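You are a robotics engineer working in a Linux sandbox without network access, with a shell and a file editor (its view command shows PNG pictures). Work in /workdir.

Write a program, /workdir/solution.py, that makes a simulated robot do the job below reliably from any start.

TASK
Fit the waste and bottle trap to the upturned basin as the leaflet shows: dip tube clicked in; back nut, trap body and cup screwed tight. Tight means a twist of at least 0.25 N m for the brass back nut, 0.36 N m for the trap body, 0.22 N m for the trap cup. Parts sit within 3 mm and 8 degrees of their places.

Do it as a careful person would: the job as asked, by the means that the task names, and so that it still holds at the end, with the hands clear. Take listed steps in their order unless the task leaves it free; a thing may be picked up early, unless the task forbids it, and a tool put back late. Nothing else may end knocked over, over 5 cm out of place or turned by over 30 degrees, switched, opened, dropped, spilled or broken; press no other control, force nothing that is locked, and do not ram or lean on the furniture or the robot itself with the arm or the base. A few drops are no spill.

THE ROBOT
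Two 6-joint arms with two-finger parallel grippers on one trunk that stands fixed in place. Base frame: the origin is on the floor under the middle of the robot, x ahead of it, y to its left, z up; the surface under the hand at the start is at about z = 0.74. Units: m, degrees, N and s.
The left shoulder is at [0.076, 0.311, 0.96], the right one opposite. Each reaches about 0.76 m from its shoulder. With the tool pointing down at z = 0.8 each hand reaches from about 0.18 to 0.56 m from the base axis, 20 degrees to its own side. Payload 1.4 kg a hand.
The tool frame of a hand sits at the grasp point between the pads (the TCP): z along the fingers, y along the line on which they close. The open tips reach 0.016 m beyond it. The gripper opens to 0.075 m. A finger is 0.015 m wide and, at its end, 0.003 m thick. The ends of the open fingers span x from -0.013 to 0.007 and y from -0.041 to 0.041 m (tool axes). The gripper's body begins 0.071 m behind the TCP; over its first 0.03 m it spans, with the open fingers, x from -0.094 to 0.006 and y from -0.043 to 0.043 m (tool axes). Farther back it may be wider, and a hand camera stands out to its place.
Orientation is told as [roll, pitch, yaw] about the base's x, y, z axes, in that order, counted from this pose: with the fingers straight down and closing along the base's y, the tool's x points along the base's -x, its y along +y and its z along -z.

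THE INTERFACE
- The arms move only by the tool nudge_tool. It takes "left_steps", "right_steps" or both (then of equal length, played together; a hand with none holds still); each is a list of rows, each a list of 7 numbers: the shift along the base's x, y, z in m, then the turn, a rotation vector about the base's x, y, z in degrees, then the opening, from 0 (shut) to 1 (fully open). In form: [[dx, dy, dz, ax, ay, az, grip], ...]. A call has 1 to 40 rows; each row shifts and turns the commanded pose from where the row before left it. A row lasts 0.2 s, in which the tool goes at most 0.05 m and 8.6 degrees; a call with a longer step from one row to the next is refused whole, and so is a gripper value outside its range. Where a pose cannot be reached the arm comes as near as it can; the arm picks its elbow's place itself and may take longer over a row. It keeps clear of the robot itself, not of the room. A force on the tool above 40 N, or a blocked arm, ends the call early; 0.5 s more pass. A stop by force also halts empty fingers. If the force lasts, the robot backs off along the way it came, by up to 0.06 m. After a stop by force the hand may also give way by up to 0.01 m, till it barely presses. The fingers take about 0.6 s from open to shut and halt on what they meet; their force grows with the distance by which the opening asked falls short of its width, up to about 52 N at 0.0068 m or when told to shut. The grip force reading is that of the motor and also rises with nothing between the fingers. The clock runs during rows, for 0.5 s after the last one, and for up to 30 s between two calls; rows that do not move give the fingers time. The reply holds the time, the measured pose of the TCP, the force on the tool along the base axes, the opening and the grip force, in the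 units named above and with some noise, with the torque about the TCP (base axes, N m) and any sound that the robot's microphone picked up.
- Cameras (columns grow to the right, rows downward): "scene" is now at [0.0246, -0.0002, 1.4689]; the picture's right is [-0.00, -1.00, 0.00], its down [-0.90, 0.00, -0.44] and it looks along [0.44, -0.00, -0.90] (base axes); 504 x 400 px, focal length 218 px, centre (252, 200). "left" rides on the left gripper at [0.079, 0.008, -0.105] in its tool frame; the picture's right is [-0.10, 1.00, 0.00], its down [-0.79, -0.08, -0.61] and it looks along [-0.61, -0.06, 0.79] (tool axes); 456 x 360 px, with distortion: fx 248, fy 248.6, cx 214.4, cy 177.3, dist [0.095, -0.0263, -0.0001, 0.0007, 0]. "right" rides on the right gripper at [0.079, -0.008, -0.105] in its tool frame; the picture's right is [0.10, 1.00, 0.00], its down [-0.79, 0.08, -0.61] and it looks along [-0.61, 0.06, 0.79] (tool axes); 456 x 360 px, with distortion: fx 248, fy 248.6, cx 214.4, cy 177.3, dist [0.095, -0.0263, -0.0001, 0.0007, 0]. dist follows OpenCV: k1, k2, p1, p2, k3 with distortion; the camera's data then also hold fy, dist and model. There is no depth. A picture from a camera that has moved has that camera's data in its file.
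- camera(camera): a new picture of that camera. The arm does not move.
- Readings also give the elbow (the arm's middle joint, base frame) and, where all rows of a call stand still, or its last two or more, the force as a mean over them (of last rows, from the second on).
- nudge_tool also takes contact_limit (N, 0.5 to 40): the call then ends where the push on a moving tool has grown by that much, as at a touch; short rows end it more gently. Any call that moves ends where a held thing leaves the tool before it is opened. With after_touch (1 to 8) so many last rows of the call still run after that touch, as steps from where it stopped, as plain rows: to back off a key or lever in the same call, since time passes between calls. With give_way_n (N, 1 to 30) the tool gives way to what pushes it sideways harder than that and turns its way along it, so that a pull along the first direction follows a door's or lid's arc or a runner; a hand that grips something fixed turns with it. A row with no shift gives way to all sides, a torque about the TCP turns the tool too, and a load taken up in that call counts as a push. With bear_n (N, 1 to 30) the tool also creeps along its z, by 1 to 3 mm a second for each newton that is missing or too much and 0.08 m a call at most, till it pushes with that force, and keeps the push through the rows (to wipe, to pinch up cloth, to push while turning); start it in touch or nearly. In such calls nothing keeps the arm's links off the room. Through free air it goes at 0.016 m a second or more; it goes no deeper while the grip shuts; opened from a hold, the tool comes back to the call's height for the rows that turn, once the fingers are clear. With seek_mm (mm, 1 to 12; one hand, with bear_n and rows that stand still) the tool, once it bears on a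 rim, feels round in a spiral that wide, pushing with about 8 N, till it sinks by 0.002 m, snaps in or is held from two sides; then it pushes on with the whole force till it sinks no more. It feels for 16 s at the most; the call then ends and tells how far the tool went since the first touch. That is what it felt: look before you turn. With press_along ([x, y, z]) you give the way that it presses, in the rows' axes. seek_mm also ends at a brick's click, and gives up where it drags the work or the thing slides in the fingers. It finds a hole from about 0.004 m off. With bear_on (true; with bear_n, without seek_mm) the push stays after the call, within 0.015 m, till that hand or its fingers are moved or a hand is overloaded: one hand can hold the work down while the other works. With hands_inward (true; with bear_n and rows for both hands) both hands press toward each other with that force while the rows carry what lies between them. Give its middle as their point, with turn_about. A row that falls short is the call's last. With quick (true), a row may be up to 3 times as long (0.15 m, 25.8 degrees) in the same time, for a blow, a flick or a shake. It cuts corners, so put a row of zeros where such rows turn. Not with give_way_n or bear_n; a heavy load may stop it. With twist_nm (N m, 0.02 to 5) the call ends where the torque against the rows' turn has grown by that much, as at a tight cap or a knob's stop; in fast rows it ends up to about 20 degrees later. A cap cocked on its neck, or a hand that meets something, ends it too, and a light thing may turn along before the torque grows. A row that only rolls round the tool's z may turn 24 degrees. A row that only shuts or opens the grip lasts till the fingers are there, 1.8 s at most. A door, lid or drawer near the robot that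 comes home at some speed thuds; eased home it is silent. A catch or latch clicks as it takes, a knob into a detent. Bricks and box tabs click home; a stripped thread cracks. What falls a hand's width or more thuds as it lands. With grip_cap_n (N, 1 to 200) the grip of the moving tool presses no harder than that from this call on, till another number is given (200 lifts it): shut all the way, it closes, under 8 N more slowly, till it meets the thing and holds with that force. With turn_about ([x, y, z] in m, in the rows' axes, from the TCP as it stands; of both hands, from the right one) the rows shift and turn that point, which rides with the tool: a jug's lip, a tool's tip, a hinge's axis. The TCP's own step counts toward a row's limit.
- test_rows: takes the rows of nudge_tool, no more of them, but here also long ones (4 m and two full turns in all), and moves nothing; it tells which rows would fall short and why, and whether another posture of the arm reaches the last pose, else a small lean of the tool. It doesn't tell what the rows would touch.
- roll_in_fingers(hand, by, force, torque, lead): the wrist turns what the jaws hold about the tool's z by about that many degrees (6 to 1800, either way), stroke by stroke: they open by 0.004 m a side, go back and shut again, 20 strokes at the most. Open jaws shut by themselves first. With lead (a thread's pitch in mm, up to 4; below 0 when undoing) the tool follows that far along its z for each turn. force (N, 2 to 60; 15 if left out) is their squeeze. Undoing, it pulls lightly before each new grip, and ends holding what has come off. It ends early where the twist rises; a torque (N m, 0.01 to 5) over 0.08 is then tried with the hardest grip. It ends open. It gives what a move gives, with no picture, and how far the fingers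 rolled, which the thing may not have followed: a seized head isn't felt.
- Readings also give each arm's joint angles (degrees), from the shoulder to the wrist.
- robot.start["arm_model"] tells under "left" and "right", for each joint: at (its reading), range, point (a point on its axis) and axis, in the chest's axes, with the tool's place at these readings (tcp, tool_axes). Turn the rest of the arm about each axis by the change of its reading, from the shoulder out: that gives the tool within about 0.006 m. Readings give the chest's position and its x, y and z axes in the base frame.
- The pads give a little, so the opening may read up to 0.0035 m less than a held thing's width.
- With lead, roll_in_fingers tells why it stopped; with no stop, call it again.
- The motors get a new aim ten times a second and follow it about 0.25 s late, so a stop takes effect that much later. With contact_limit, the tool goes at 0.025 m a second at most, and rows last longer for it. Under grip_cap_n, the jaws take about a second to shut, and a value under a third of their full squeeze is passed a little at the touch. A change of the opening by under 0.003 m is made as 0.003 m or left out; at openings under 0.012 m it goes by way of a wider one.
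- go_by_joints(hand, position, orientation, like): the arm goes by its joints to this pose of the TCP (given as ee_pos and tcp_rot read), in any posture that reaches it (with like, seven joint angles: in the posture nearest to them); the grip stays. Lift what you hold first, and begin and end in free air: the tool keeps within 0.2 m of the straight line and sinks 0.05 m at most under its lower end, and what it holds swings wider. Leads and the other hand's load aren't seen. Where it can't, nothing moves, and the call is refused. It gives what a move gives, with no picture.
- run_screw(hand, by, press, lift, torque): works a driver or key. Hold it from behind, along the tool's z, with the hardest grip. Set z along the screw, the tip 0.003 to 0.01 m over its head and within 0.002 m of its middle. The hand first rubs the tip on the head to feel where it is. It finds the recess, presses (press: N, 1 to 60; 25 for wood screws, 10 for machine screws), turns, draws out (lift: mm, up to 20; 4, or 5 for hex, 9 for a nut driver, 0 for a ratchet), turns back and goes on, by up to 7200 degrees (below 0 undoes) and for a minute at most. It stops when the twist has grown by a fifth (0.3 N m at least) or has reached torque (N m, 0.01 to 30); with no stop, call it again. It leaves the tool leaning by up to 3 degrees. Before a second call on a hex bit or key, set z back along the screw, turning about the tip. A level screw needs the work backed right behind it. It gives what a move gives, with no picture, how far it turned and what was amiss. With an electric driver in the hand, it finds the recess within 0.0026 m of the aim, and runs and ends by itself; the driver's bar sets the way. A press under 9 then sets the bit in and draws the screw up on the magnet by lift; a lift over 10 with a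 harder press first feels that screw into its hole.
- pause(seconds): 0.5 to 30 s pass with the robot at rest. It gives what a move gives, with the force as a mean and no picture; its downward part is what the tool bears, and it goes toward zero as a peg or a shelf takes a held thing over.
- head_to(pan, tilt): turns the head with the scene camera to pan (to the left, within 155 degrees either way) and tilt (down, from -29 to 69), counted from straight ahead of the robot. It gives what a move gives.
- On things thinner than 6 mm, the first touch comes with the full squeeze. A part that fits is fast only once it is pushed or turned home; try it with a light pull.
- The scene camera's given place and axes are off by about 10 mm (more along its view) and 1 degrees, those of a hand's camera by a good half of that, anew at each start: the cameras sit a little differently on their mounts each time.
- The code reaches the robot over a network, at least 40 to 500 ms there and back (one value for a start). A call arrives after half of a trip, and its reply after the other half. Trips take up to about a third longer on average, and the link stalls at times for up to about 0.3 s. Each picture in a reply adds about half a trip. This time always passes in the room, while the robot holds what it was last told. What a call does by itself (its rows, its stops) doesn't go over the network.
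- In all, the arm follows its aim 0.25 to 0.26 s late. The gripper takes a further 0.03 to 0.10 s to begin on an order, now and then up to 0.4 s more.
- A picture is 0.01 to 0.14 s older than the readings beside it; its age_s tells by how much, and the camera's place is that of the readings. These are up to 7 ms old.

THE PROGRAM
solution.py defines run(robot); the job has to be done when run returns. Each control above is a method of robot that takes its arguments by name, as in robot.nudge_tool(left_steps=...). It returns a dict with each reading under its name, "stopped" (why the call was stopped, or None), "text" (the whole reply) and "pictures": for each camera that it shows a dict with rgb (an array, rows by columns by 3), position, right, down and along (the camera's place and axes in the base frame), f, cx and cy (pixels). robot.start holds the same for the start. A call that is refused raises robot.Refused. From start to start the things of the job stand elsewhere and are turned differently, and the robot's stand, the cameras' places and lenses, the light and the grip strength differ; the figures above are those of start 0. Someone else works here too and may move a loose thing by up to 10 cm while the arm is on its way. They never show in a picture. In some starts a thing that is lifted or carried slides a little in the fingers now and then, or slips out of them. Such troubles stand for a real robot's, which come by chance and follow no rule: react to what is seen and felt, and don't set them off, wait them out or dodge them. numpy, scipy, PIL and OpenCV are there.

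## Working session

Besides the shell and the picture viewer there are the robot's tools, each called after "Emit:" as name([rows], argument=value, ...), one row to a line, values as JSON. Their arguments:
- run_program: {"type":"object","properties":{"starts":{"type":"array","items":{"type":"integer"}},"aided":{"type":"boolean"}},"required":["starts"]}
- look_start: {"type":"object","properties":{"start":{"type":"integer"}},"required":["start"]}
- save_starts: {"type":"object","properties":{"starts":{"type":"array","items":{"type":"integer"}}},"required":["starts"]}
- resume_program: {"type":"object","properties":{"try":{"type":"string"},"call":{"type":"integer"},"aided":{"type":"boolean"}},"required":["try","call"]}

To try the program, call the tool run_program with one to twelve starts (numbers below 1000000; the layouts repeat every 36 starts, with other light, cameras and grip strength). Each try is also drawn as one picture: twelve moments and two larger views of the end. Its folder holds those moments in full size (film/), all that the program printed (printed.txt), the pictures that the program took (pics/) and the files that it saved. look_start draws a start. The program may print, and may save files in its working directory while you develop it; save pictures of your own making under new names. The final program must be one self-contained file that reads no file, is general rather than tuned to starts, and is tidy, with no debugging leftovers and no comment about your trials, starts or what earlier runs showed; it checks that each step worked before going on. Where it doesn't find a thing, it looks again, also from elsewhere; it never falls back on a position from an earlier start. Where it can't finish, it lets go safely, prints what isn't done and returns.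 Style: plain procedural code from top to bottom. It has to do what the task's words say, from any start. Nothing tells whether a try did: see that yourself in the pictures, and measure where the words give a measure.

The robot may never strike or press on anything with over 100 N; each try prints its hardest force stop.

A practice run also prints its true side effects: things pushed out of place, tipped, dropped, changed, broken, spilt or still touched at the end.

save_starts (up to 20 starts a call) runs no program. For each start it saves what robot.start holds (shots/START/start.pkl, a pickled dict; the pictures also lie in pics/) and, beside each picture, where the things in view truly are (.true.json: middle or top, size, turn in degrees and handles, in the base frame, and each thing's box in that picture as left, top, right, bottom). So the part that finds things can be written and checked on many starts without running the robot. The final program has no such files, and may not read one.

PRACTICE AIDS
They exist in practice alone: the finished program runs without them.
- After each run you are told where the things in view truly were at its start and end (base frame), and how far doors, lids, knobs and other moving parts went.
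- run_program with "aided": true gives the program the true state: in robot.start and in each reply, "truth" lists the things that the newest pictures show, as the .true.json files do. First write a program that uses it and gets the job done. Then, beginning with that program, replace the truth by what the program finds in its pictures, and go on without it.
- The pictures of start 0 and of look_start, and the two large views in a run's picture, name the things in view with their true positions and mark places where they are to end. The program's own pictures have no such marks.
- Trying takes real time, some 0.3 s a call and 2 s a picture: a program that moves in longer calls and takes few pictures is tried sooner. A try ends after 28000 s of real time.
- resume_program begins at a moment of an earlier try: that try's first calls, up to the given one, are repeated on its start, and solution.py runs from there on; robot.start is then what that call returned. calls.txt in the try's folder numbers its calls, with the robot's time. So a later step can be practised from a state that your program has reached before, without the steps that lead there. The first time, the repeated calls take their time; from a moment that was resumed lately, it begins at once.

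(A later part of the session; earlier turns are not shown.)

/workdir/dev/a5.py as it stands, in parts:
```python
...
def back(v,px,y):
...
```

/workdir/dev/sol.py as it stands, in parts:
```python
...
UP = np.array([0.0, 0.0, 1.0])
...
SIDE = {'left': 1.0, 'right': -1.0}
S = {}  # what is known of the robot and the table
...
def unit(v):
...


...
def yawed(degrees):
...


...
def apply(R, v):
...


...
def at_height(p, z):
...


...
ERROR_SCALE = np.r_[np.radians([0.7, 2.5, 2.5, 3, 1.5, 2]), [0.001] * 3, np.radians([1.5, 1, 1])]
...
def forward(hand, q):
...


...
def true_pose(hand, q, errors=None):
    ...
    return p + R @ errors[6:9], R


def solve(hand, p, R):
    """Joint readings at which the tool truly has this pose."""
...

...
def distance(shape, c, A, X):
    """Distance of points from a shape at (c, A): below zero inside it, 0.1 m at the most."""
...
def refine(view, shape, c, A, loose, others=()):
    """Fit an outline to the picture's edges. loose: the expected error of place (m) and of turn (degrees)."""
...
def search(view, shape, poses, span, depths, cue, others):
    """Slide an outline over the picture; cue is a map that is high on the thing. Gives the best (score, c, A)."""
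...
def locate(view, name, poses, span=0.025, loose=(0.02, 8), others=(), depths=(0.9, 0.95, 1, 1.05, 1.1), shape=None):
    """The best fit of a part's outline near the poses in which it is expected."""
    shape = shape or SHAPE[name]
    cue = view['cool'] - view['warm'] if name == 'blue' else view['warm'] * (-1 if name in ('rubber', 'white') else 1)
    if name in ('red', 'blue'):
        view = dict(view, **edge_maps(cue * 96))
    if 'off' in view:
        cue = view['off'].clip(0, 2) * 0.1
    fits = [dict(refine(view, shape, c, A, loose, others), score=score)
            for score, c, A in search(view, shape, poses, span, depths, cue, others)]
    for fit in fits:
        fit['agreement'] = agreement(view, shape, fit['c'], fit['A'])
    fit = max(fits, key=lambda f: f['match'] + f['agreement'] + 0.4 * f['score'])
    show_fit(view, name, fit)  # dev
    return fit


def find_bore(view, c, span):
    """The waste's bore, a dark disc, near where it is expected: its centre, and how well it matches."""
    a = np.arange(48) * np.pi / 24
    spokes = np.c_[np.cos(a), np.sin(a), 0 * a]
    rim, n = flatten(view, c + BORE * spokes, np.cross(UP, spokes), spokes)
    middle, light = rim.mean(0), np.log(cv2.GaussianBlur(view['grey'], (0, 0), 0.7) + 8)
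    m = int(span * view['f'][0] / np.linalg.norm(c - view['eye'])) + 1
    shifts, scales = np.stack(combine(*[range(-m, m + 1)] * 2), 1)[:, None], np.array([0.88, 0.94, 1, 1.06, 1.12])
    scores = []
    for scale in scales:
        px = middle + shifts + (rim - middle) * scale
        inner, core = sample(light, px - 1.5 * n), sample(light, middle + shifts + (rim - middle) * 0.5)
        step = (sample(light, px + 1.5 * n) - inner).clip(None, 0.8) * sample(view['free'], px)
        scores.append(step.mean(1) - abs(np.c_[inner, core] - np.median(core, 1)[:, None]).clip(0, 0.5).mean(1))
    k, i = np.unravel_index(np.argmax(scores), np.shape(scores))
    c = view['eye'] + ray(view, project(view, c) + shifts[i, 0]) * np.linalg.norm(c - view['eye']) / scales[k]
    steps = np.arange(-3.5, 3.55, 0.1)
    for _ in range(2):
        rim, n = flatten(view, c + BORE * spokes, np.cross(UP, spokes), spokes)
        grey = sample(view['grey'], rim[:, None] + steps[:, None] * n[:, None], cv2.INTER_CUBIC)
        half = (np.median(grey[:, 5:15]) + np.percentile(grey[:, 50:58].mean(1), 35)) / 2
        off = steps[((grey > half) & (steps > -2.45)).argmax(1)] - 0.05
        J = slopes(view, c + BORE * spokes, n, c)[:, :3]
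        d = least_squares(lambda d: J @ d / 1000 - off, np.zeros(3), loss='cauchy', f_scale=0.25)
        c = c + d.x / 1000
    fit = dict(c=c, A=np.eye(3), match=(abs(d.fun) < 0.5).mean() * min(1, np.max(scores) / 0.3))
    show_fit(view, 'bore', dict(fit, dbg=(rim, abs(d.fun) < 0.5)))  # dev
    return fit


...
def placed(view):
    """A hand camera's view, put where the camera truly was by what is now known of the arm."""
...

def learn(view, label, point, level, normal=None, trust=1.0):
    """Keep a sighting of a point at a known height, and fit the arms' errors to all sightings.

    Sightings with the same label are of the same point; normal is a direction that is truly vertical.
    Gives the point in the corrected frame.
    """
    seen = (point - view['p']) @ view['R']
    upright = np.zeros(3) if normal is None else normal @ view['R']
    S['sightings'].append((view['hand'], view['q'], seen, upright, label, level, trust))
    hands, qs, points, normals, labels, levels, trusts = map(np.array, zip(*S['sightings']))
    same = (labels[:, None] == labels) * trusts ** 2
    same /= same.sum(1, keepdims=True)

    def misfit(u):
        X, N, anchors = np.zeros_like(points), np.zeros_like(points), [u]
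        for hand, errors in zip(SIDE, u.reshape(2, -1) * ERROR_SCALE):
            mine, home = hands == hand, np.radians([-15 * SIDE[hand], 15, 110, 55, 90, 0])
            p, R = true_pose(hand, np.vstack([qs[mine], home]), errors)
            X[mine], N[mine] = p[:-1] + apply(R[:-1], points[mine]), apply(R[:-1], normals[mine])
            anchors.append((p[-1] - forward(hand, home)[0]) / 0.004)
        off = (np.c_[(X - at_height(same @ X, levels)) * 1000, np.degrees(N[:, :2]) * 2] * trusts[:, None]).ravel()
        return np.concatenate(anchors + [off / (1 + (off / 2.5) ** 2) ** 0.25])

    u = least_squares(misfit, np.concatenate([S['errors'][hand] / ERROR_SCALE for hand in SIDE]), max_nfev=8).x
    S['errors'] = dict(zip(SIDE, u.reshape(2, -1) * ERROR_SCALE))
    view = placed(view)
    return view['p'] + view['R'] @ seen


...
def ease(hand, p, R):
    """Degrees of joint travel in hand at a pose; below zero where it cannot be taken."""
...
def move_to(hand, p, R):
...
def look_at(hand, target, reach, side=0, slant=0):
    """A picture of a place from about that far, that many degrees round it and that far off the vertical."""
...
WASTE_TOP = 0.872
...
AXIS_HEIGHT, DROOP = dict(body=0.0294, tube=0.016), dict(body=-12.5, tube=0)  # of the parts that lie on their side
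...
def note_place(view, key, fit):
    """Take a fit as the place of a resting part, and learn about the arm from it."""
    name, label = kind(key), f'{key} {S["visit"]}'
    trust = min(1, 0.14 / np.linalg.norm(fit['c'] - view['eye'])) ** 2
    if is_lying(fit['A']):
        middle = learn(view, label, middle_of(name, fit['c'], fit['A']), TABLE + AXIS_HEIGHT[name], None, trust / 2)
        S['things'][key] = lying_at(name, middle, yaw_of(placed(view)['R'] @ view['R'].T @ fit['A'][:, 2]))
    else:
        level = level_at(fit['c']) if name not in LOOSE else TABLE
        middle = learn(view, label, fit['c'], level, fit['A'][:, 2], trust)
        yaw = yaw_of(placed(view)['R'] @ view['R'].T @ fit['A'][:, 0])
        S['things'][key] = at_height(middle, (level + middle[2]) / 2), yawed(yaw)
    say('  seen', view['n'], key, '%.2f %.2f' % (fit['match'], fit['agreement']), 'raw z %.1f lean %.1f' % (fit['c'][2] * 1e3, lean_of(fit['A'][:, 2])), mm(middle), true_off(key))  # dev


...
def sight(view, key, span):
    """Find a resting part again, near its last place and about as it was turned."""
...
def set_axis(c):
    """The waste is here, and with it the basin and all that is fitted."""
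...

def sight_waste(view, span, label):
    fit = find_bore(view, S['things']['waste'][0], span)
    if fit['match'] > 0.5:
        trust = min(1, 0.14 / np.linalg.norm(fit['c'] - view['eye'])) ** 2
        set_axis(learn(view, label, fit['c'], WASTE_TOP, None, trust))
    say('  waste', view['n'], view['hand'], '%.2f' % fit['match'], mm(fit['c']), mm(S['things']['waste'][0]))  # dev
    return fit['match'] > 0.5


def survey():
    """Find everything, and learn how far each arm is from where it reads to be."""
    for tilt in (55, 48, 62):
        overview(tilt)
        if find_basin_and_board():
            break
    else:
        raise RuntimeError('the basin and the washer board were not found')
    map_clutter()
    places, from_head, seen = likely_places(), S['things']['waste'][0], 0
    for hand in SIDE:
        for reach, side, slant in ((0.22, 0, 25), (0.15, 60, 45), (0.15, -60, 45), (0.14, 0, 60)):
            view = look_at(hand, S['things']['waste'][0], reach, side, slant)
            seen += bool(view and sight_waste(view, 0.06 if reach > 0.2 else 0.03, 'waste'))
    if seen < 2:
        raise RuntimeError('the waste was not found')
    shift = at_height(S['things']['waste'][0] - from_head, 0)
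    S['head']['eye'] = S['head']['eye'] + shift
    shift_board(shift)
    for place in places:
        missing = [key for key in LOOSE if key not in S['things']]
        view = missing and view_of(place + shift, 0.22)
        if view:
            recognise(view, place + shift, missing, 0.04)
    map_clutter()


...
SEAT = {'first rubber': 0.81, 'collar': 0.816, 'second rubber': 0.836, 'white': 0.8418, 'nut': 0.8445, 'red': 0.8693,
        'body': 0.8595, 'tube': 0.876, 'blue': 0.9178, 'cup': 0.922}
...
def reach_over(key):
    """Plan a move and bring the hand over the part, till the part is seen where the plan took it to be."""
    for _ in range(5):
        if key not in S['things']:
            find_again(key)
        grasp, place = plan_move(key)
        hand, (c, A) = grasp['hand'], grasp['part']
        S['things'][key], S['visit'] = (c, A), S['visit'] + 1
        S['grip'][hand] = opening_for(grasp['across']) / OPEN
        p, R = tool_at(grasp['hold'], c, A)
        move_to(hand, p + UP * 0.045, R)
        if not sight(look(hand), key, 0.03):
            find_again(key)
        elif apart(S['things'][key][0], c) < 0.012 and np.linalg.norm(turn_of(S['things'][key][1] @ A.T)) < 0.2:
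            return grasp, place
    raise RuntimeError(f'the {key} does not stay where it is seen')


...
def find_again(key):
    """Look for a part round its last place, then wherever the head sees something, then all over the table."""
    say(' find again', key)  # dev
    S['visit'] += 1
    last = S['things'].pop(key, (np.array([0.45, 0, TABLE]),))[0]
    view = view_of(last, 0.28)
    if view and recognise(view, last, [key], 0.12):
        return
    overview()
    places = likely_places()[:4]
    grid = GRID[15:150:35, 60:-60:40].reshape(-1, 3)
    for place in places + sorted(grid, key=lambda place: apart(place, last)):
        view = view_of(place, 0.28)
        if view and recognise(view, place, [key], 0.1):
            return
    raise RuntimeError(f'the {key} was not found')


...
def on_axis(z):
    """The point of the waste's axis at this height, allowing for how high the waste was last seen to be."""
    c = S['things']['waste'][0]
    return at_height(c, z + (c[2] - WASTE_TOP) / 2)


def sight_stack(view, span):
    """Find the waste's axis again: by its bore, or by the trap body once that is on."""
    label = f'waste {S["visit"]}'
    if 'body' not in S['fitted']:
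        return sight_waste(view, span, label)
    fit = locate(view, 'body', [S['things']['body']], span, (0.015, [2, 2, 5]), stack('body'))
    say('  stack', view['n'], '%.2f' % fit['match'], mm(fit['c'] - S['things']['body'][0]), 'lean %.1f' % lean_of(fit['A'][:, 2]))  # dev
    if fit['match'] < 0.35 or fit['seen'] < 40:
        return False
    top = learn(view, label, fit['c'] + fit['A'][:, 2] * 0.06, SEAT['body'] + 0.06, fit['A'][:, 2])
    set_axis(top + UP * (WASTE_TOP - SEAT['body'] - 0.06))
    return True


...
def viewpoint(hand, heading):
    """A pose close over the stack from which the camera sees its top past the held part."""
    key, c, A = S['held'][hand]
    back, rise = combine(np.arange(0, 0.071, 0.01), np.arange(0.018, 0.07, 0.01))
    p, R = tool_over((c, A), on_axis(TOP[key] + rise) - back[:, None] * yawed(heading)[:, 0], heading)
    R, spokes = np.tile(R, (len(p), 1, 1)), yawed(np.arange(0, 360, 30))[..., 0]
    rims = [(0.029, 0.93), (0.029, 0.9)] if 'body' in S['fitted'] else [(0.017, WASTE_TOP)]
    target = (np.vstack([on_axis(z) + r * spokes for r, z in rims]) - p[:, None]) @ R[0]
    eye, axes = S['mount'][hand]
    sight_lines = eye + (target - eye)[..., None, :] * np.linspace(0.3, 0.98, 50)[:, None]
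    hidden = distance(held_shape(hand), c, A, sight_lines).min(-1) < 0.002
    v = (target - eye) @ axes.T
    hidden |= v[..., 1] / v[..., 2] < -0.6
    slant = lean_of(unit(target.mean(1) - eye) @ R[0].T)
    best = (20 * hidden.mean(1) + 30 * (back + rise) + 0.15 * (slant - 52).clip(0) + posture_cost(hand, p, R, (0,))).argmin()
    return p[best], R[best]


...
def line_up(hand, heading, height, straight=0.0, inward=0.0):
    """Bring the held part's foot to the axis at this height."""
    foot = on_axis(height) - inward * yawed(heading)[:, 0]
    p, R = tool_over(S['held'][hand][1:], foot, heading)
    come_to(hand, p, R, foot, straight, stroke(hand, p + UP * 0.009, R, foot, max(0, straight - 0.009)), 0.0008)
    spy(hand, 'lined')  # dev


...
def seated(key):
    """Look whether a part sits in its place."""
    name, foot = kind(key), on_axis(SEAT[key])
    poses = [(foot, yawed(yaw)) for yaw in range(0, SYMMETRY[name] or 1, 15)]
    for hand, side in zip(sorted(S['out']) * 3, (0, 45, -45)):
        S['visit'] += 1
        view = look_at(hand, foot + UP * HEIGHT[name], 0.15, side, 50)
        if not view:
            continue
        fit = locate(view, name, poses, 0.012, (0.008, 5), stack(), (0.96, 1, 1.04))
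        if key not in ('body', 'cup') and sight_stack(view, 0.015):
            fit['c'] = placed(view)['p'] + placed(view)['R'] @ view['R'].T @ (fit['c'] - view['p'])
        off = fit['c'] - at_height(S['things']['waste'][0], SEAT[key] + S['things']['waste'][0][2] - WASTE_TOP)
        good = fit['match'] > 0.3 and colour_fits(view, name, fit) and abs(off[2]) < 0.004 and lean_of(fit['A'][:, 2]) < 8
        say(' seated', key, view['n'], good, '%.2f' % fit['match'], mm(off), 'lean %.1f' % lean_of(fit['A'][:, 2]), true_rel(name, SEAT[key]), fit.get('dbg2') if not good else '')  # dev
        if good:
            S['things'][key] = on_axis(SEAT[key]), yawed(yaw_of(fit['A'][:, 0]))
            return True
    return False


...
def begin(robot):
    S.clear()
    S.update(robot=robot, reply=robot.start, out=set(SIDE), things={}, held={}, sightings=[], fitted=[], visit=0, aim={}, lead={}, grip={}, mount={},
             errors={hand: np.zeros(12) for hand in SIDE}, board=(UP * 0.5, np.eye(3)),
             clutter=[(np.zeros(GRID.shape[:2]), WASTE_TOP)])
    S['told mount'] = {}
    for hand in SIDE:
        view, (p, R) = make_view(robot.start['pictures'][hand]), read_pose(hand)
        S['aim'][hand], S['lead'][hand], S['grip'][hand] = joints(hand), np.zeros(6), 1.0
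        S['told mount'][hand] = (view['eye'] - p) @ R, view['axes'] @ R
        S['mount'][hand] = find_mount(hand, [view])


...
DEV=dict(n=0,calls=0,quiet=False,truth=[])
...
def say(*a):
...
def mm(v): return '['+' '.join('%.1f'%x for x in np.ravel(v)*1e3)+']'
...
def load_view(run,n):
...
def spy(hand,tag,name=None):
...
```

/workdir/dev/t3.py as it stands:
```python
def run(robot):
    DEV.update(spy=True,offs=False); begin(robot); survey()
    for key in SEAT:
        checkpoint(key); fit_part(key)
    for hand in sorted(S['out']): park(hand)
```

View /workdir/dev/z.png

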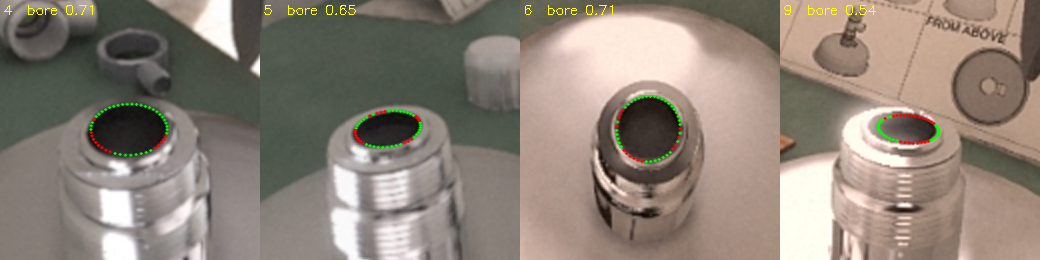

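```bash
cd /workdir; python3 - <<'E'
s=open('src/s2_vision.py').read()
s=s[:s.index("def learn(view")]+'''def learn(view, label, point, level, match, normal=None):
    """Keep a sighting of a point at a known height, and fit the arms' errors to all sightings.

    Sightings with the same label are of the same point; normal is a direction that is truly vertical.
    A picture tells a direction much better than a distance. Gives the point in the corrected frame.
    """
    far = max(1, np.linalg.norm(point - view['eye']) / 0.13)
    weights = 1 / (0.0006 * far), min(1, match) ** 4 / (0.0008 * far ** 2), min(1, match) ** 2 / (0.008 * far)
    upright = np.zeros(3) if normal is None else normal @ view['R']
    S['sightings'].append((view['hand'], view['q'], (point - view['p']) @ view['R'], unit(point - view['eye']) @ view['R'],
                           upright, label, level, *weights))
    hands, qs, points, rays, normals, labels, levels, across, along, steady = map(np.array, zip(*S['sightings']))
    same = (labels[:, None] == labels).astype(float)

    def compare(u):
        P, R, anchors = np.zeros_like(points), np.zeros((len(points), 3, 3)), [u]
        for hand, errors in zip(SIDE, u.reshape(2, -1) * ERROR_SCALE):
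            mine, home = hands == hand, np.radians([-15 * SIDE[hand], 15, 110, 55, 90, 0])
            p, R1 = true_pose(hand, np.vstack([qs[mine], home]), errors)
            P[mine], R[mine] = p[:-1], R1[:-1]
            anchors.append((p[-1] - forward(hand, home)[0]) / 0.004)
        X, d = P + apply(R, points) - levels[:, None] * UP, apply(R, rays)
        W = across[:, None, None] * np.eye(3) + (along - across)[:, None, None] * d[:, None] * d[:, :, None]
        M = (W @ W)[:, :2]
        shared = np.linalg.solve(np.tensordot(same, M[..., :2], 1), same[..., None, :][:, 0] @ apply(M, X)[..., None][..., 0][..., None].swapaxes(0, 1).swapaxes(0, 1).reshape(len(X), 2) [..., None].reshape(len(X), 2)) if False else np.linalg.solve(np.tensordot(same, M[..., :2], 1), (same @ apply(M, X))[..., None])[..., 0]
        miss = X - np.c_[shared, 0 * levels]
        off = np.c_[apply(W, miss), apply(R, normals)[:, :2] * steady[:, None]].ravel()
        return np.concatenate(anchors + [off / (1 + (off / 2.5) ** 2) ** 0.25]), X[-1] + level * UP - d[-1] * (miss[-1] @ d[-1])

    u = least_squares(lambda u: compare(u)[0], np.concatenate([S['errors'][hand] / ERROR_SCALE for hand in SIDE]), max_nfev=8).x
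    S['errors'] = dict(zip(SIDE, u.reshape(2, -1) * ERROR_SCALE))
    return compare(u)[1]
'''
import re
s=re.sub(r"shared = np.linalg.solve\(np.tensordot\(same, M\[\.\.\., :2\], 1\), same.*? if False else ","shared = ",s)
s=s.replace("""    cue = view['cool'] - view['warm'] if name == 'blue' else view['warm'] * (-1 if name in ('rubber', 'white') else 1)
""","""    cues = dict(blue=view['cool'] - view['warm'], rubber=-view['light'], red=view['warm'], nut=view['warm'] - view['cool'])
    cue = cues.get(name, view['light'] * 0.3)
""")
s=s.replace("""    fits = [dict(refine(view, shape, c, A, loose, others), score=score)
            for score, c, A in search(view, shape, poses, span, depths, cue, others)]
""","""    starts = search(view, shape, poses, span, depths, cue, others)
    starts.append((starts[-1][0], *poses[0]))
    fits = [dict(refine(view, shape, c, A, loose, others), score=score) for score, c, A in starts]
""")
s=s.replace("half = (np.median(grey[:, 5:15]) + np.percentile(grey[:, 50:58].mean(1), 35)) / 2","half = (grey[:, 5:15].mean(1, keepdims=True).clip(np.median(grey[:, 5:15])) + np.percentile(grey[:, 50:58].mean(1), 35)) / 2")
open('src/s2_vision.py','w').write(s)
s=open('src/s4_find.py').read()
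s=s.replace("    trust = min(1, 0.14 / np.linalg.norm(fit['c'] - view['eye'])) ** 2\n    if is_lying","    match = fit['match'] + 0.15 * (name != 'nut')\n    if is_lying")
s=s.replace("TABLE + AXIS_HEIGHT[name], None, trust / 2)","TABLE + AXIS_HEIGHT[name], match)")
s=s.replace("learn(view, label, fit['c'], level, fit['A'][:, 2], trust)","learn(view, label, fit['c'], level, match, fit['A'][:, 2])")
s=s.replace("at_height(middle, (level + middle[2]) / 2), yawed(yaw)","middle, yawed(yaw)")
old=s[s.index("def sight_waste"):s.index("def survey")]
new='''def note_axis(view, point, level, match, normal=None):
    """Take a sighting of a point on the waste's axis."""
    expected = at_height(S['things']['waste'][0], level)
    if np.linalg.norm(np.cross(unit(point - view['eye']), expected - view['eye'])) > 0.012 and S['surveyed']:
        S['touched'] += 1
    set_axis(learn(view, f'waste {S["touched"]}', point, level, match, normal) + UP * (WASTE_TOP - level))


def sight_waste(view, span):
    fit = find_bore(view, S['things']['waste'][0], span)
    found = fit['match'] > 0.45 and abs(fit['c'][2] - WASTE_TOP) < 0.035
    if found:
        note_axis(view, fit['c'], WASTE_TOP, fit['match'])
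    say('  waste', view['n'], view['hand'], '%.2f' % fit['match'], mm(fit['c']), mm(S['things']['waste'][0]))  # dev
    return found


'''
s=s.replace(old,new)
s=s.replace("0.06 if reach > 0.2 else 0.03, 'waste'))","0.06 if reach > 0.2 else 0.03))").replace("(0.14, 0, 60)","(0.14, 0, 50)")
s=s.replace("    shift = at_height(S['things']['waste'][0] - from_head, 0)\n","    S['surveyed'] = True\n    shift = at_height(S['things']['waste'][0] - from_head, 0)\n")
open('src/s4_find.py','w').write(s)
s=open('src/s7_fit.py').read()
s=s.replace("""    label = f'waste {S["visit"]}'\n""","").replace("sight_waste(view, span, label)","sight_waste(view, span)")
s=s.replace("""    top = learn(view, label, fit['c'] + fit['A'][:, 2] * 0.06, SEAT['body'] + 0.06, fit['A'][:, 2])
    set_axis(top + UP * (WASTE_TOP - SEAT['body'] - 0.06))
""","""    note_axis(view, fit['c'] + fit['A'][:, 2] * 0.06, SEAT['body'] + 0.06, fit['match'] + 0.3, fit['A'][:, 2])
""")
s=s.replace("        S['visit'] += 1\n        view = look_at(hand, S['things']['waste'][0], reach","        view = look_at(hand, S['things']['waste'][0], reach")
s=s.replace("    S['visit'] += 1\n    for _ in range(5):\n        before","    for _ in range(5):\n        before")
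s=s.replace("        S['visit'] += 1\n        view = look_at(hand, foot","        view = look_at(hand, foot")
s=s.replace("    spy(hand, 'lined')  # dev\n","    S['touched'] += 1\n    spy(hand, 'lined')  # dev\n")
s=s.replace("np.arange(0.018, 0.07, 0.01)","np.arange(0.024, 0.07, 0.01)").replace("(0, 45, -45)):","(50, -45, 0)):")
s=s.replace('''    """The point of the waste's axis at this height, allowing for how high the waste was last seen to be."""
    c = S['things']['waste'][0]
    return at_height(c, z + (c[2] - WASTE_TOP) / 2)''','''    """The point of the waste's axis at this height, allowing for how high the waste was last seen to be."""
    return S['things']['waste'][0] + UP * (z - WASTE_TOP)''')
s=s.replace("fit['c'] - at_height(S['things']['waste'][0], SEAT[key] + S['things']['waste'][0][2] - WASTE_TOP)","fit['c'] - on_axis(SEAT[key])")
open('src/s7_fit.py','w').write(s)
s=open('src/s6_handle.py').read()
s=s.replace("""        move_to(hand, p + UP * 0.045, R)
        if not sight(""","""        back = at_height(unit(at_height(R[:, 0], 0)) * np.array([0.025, 0.012, 0])[:, None], 0.045)
        move_to(hand, p + back[(ease(hand, p + back, np.tile(R, (3, 1, 1))).clip(None, 3)).argmax()], R)
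        if not sight(""")
open('src/s6_handle.py','w').write(s)
s=open('src/s9_run.py').read()
s=s.replace("visit=0,","visit=0, touched=0, surveyed=False,")
open('src/s9_run.py','w').write(s)
E
grep -n "shared =" src/s2_vision.py; python3 build.py dev/t3.py
cat > dev/d9.py <<'E'
import re,glob
from sol import *
import sol
for run in ('048','047_start0','047_start13','046_start2'):
    log=open(sorted(glob.glob('/workdir/runs/%s*'%run))[-1]+'/log.txt').read(); DEV['quiet']=True
    V=[load_view(run,n) for n in range(2,10)]; S.update(sightings=[],errors={h:np.zeros(12) for h in SIDE},touched=0,surveyed=False,fitted=[]); o=[]; load_view(run,2)
    for v in V:
        v=placed(v); f=find_bore(v,S['things']['waste'][0],0.06 if v['n'] in(2,6) else 0.03); note_axis(v,f['c'],WASTE_TOP,f['match']); o.append('%.2f%s'%(f['match'],(S['things']['waste'][0]*1e3).round().astype(int)))
    print(*o); print({k:np.degrees(v[:6]).round(1) for k,v in S['errors'].items()})
E
cd dev; python3 d9.py
```

```text
405:        shared = np.linalg.solve(np.tensordot(same, M[..., :2], 1), (same @ apply(M, X))[..., None])[..., 0]
0.88[374 -67 872] 0.96[380 -67 872] 0.79[378 -72 873] 0.90[381 -74 872] 0.67[374 -77 872] 0.81[374 -77 872] 1.00[374 -78 871] 0.90[376 -79 872]
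{'left': array([-1. , -3.5,  2.6, -5.1, -0.2,  1.6]), 'right': array([ 0.5, -1.2,  1.3, -2.9,  2.8,  1.9])}
0.71[430  27 872] 0.85[427  28 872] 0.81[428  28 872] 0.58[422  27 872] 0.92[422  35 872] 1.00[422  37 871] 1.00[424  39 872] 0.85[425  40 872]
{'left': array([ 1.2,  1.5, -0.6,  2.2,  0.2, -0.9]), 'right': array([-0.9, -0.1,  0.4,  0. , -0.9, -0.4])}
1.00[473  71 872] 1.00[470  74 872] 0.98[471  72 872] 1.00[468  71 872] 0.85[468  76 872] 1.00[470  78 872] 1.00[471  77 872] 0.85[472  79 873]
{'left': array([ 0.8,  1.1, -0.5,  1. , -0.6, -1.6]), 'right': array([-0.3, -0.9,  1.4, -1.5,  0.8,  1.4])}
1.00[483 -21 872] 1.00[483 -18 872] 1.00[482 -16 872] 1.00[482 -17 872] 0.79[483 -13 872] 0.98[485 -10 872] 1.00[483 -14 872] 1.00[483 -14 872]
{'left': array([ 0.1,  0.2,  0.3, -0.1, -1. , -0.2]), 'right': array([-0.1,  0.9, -0.1,  0.4,  1.8,  3. ])}
```

```bash
cd /workdir && wc -l src/*.py && cat lg.sh
```

```text
   50 src/devtools.py
  286 src/s1_arm.py
  412 src/s2_vision.py
  149 src/s3_room.py
  272 src/s4_find.py
  207 src/s5_grasp.py
  150 src/s6_handle.py
  329 src/s7_fit.py
   13 src/s9_run.py
 1868 total
#!/bin/bash
# lg.sh [run-prefix] [exclude-regex] [lines] [width]
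R=$(ls -d /workdir/runs/${1:-}* | tail -1); grep -Ev "${2:-^zzz}" $R/log.txt | sed 's/| basin \[371. -24.\] -90.0//; s/approached as far as the arm can//; s/the force on the tool changed by as much as was asked.*/touch/; s/np.float64//g' | cut -c1-${4:-150} | head -${3:-50}; tail -1 $R/calls.txt | cut -c1-100; tail -3 $R/printed.txt | cut -c1-200
```

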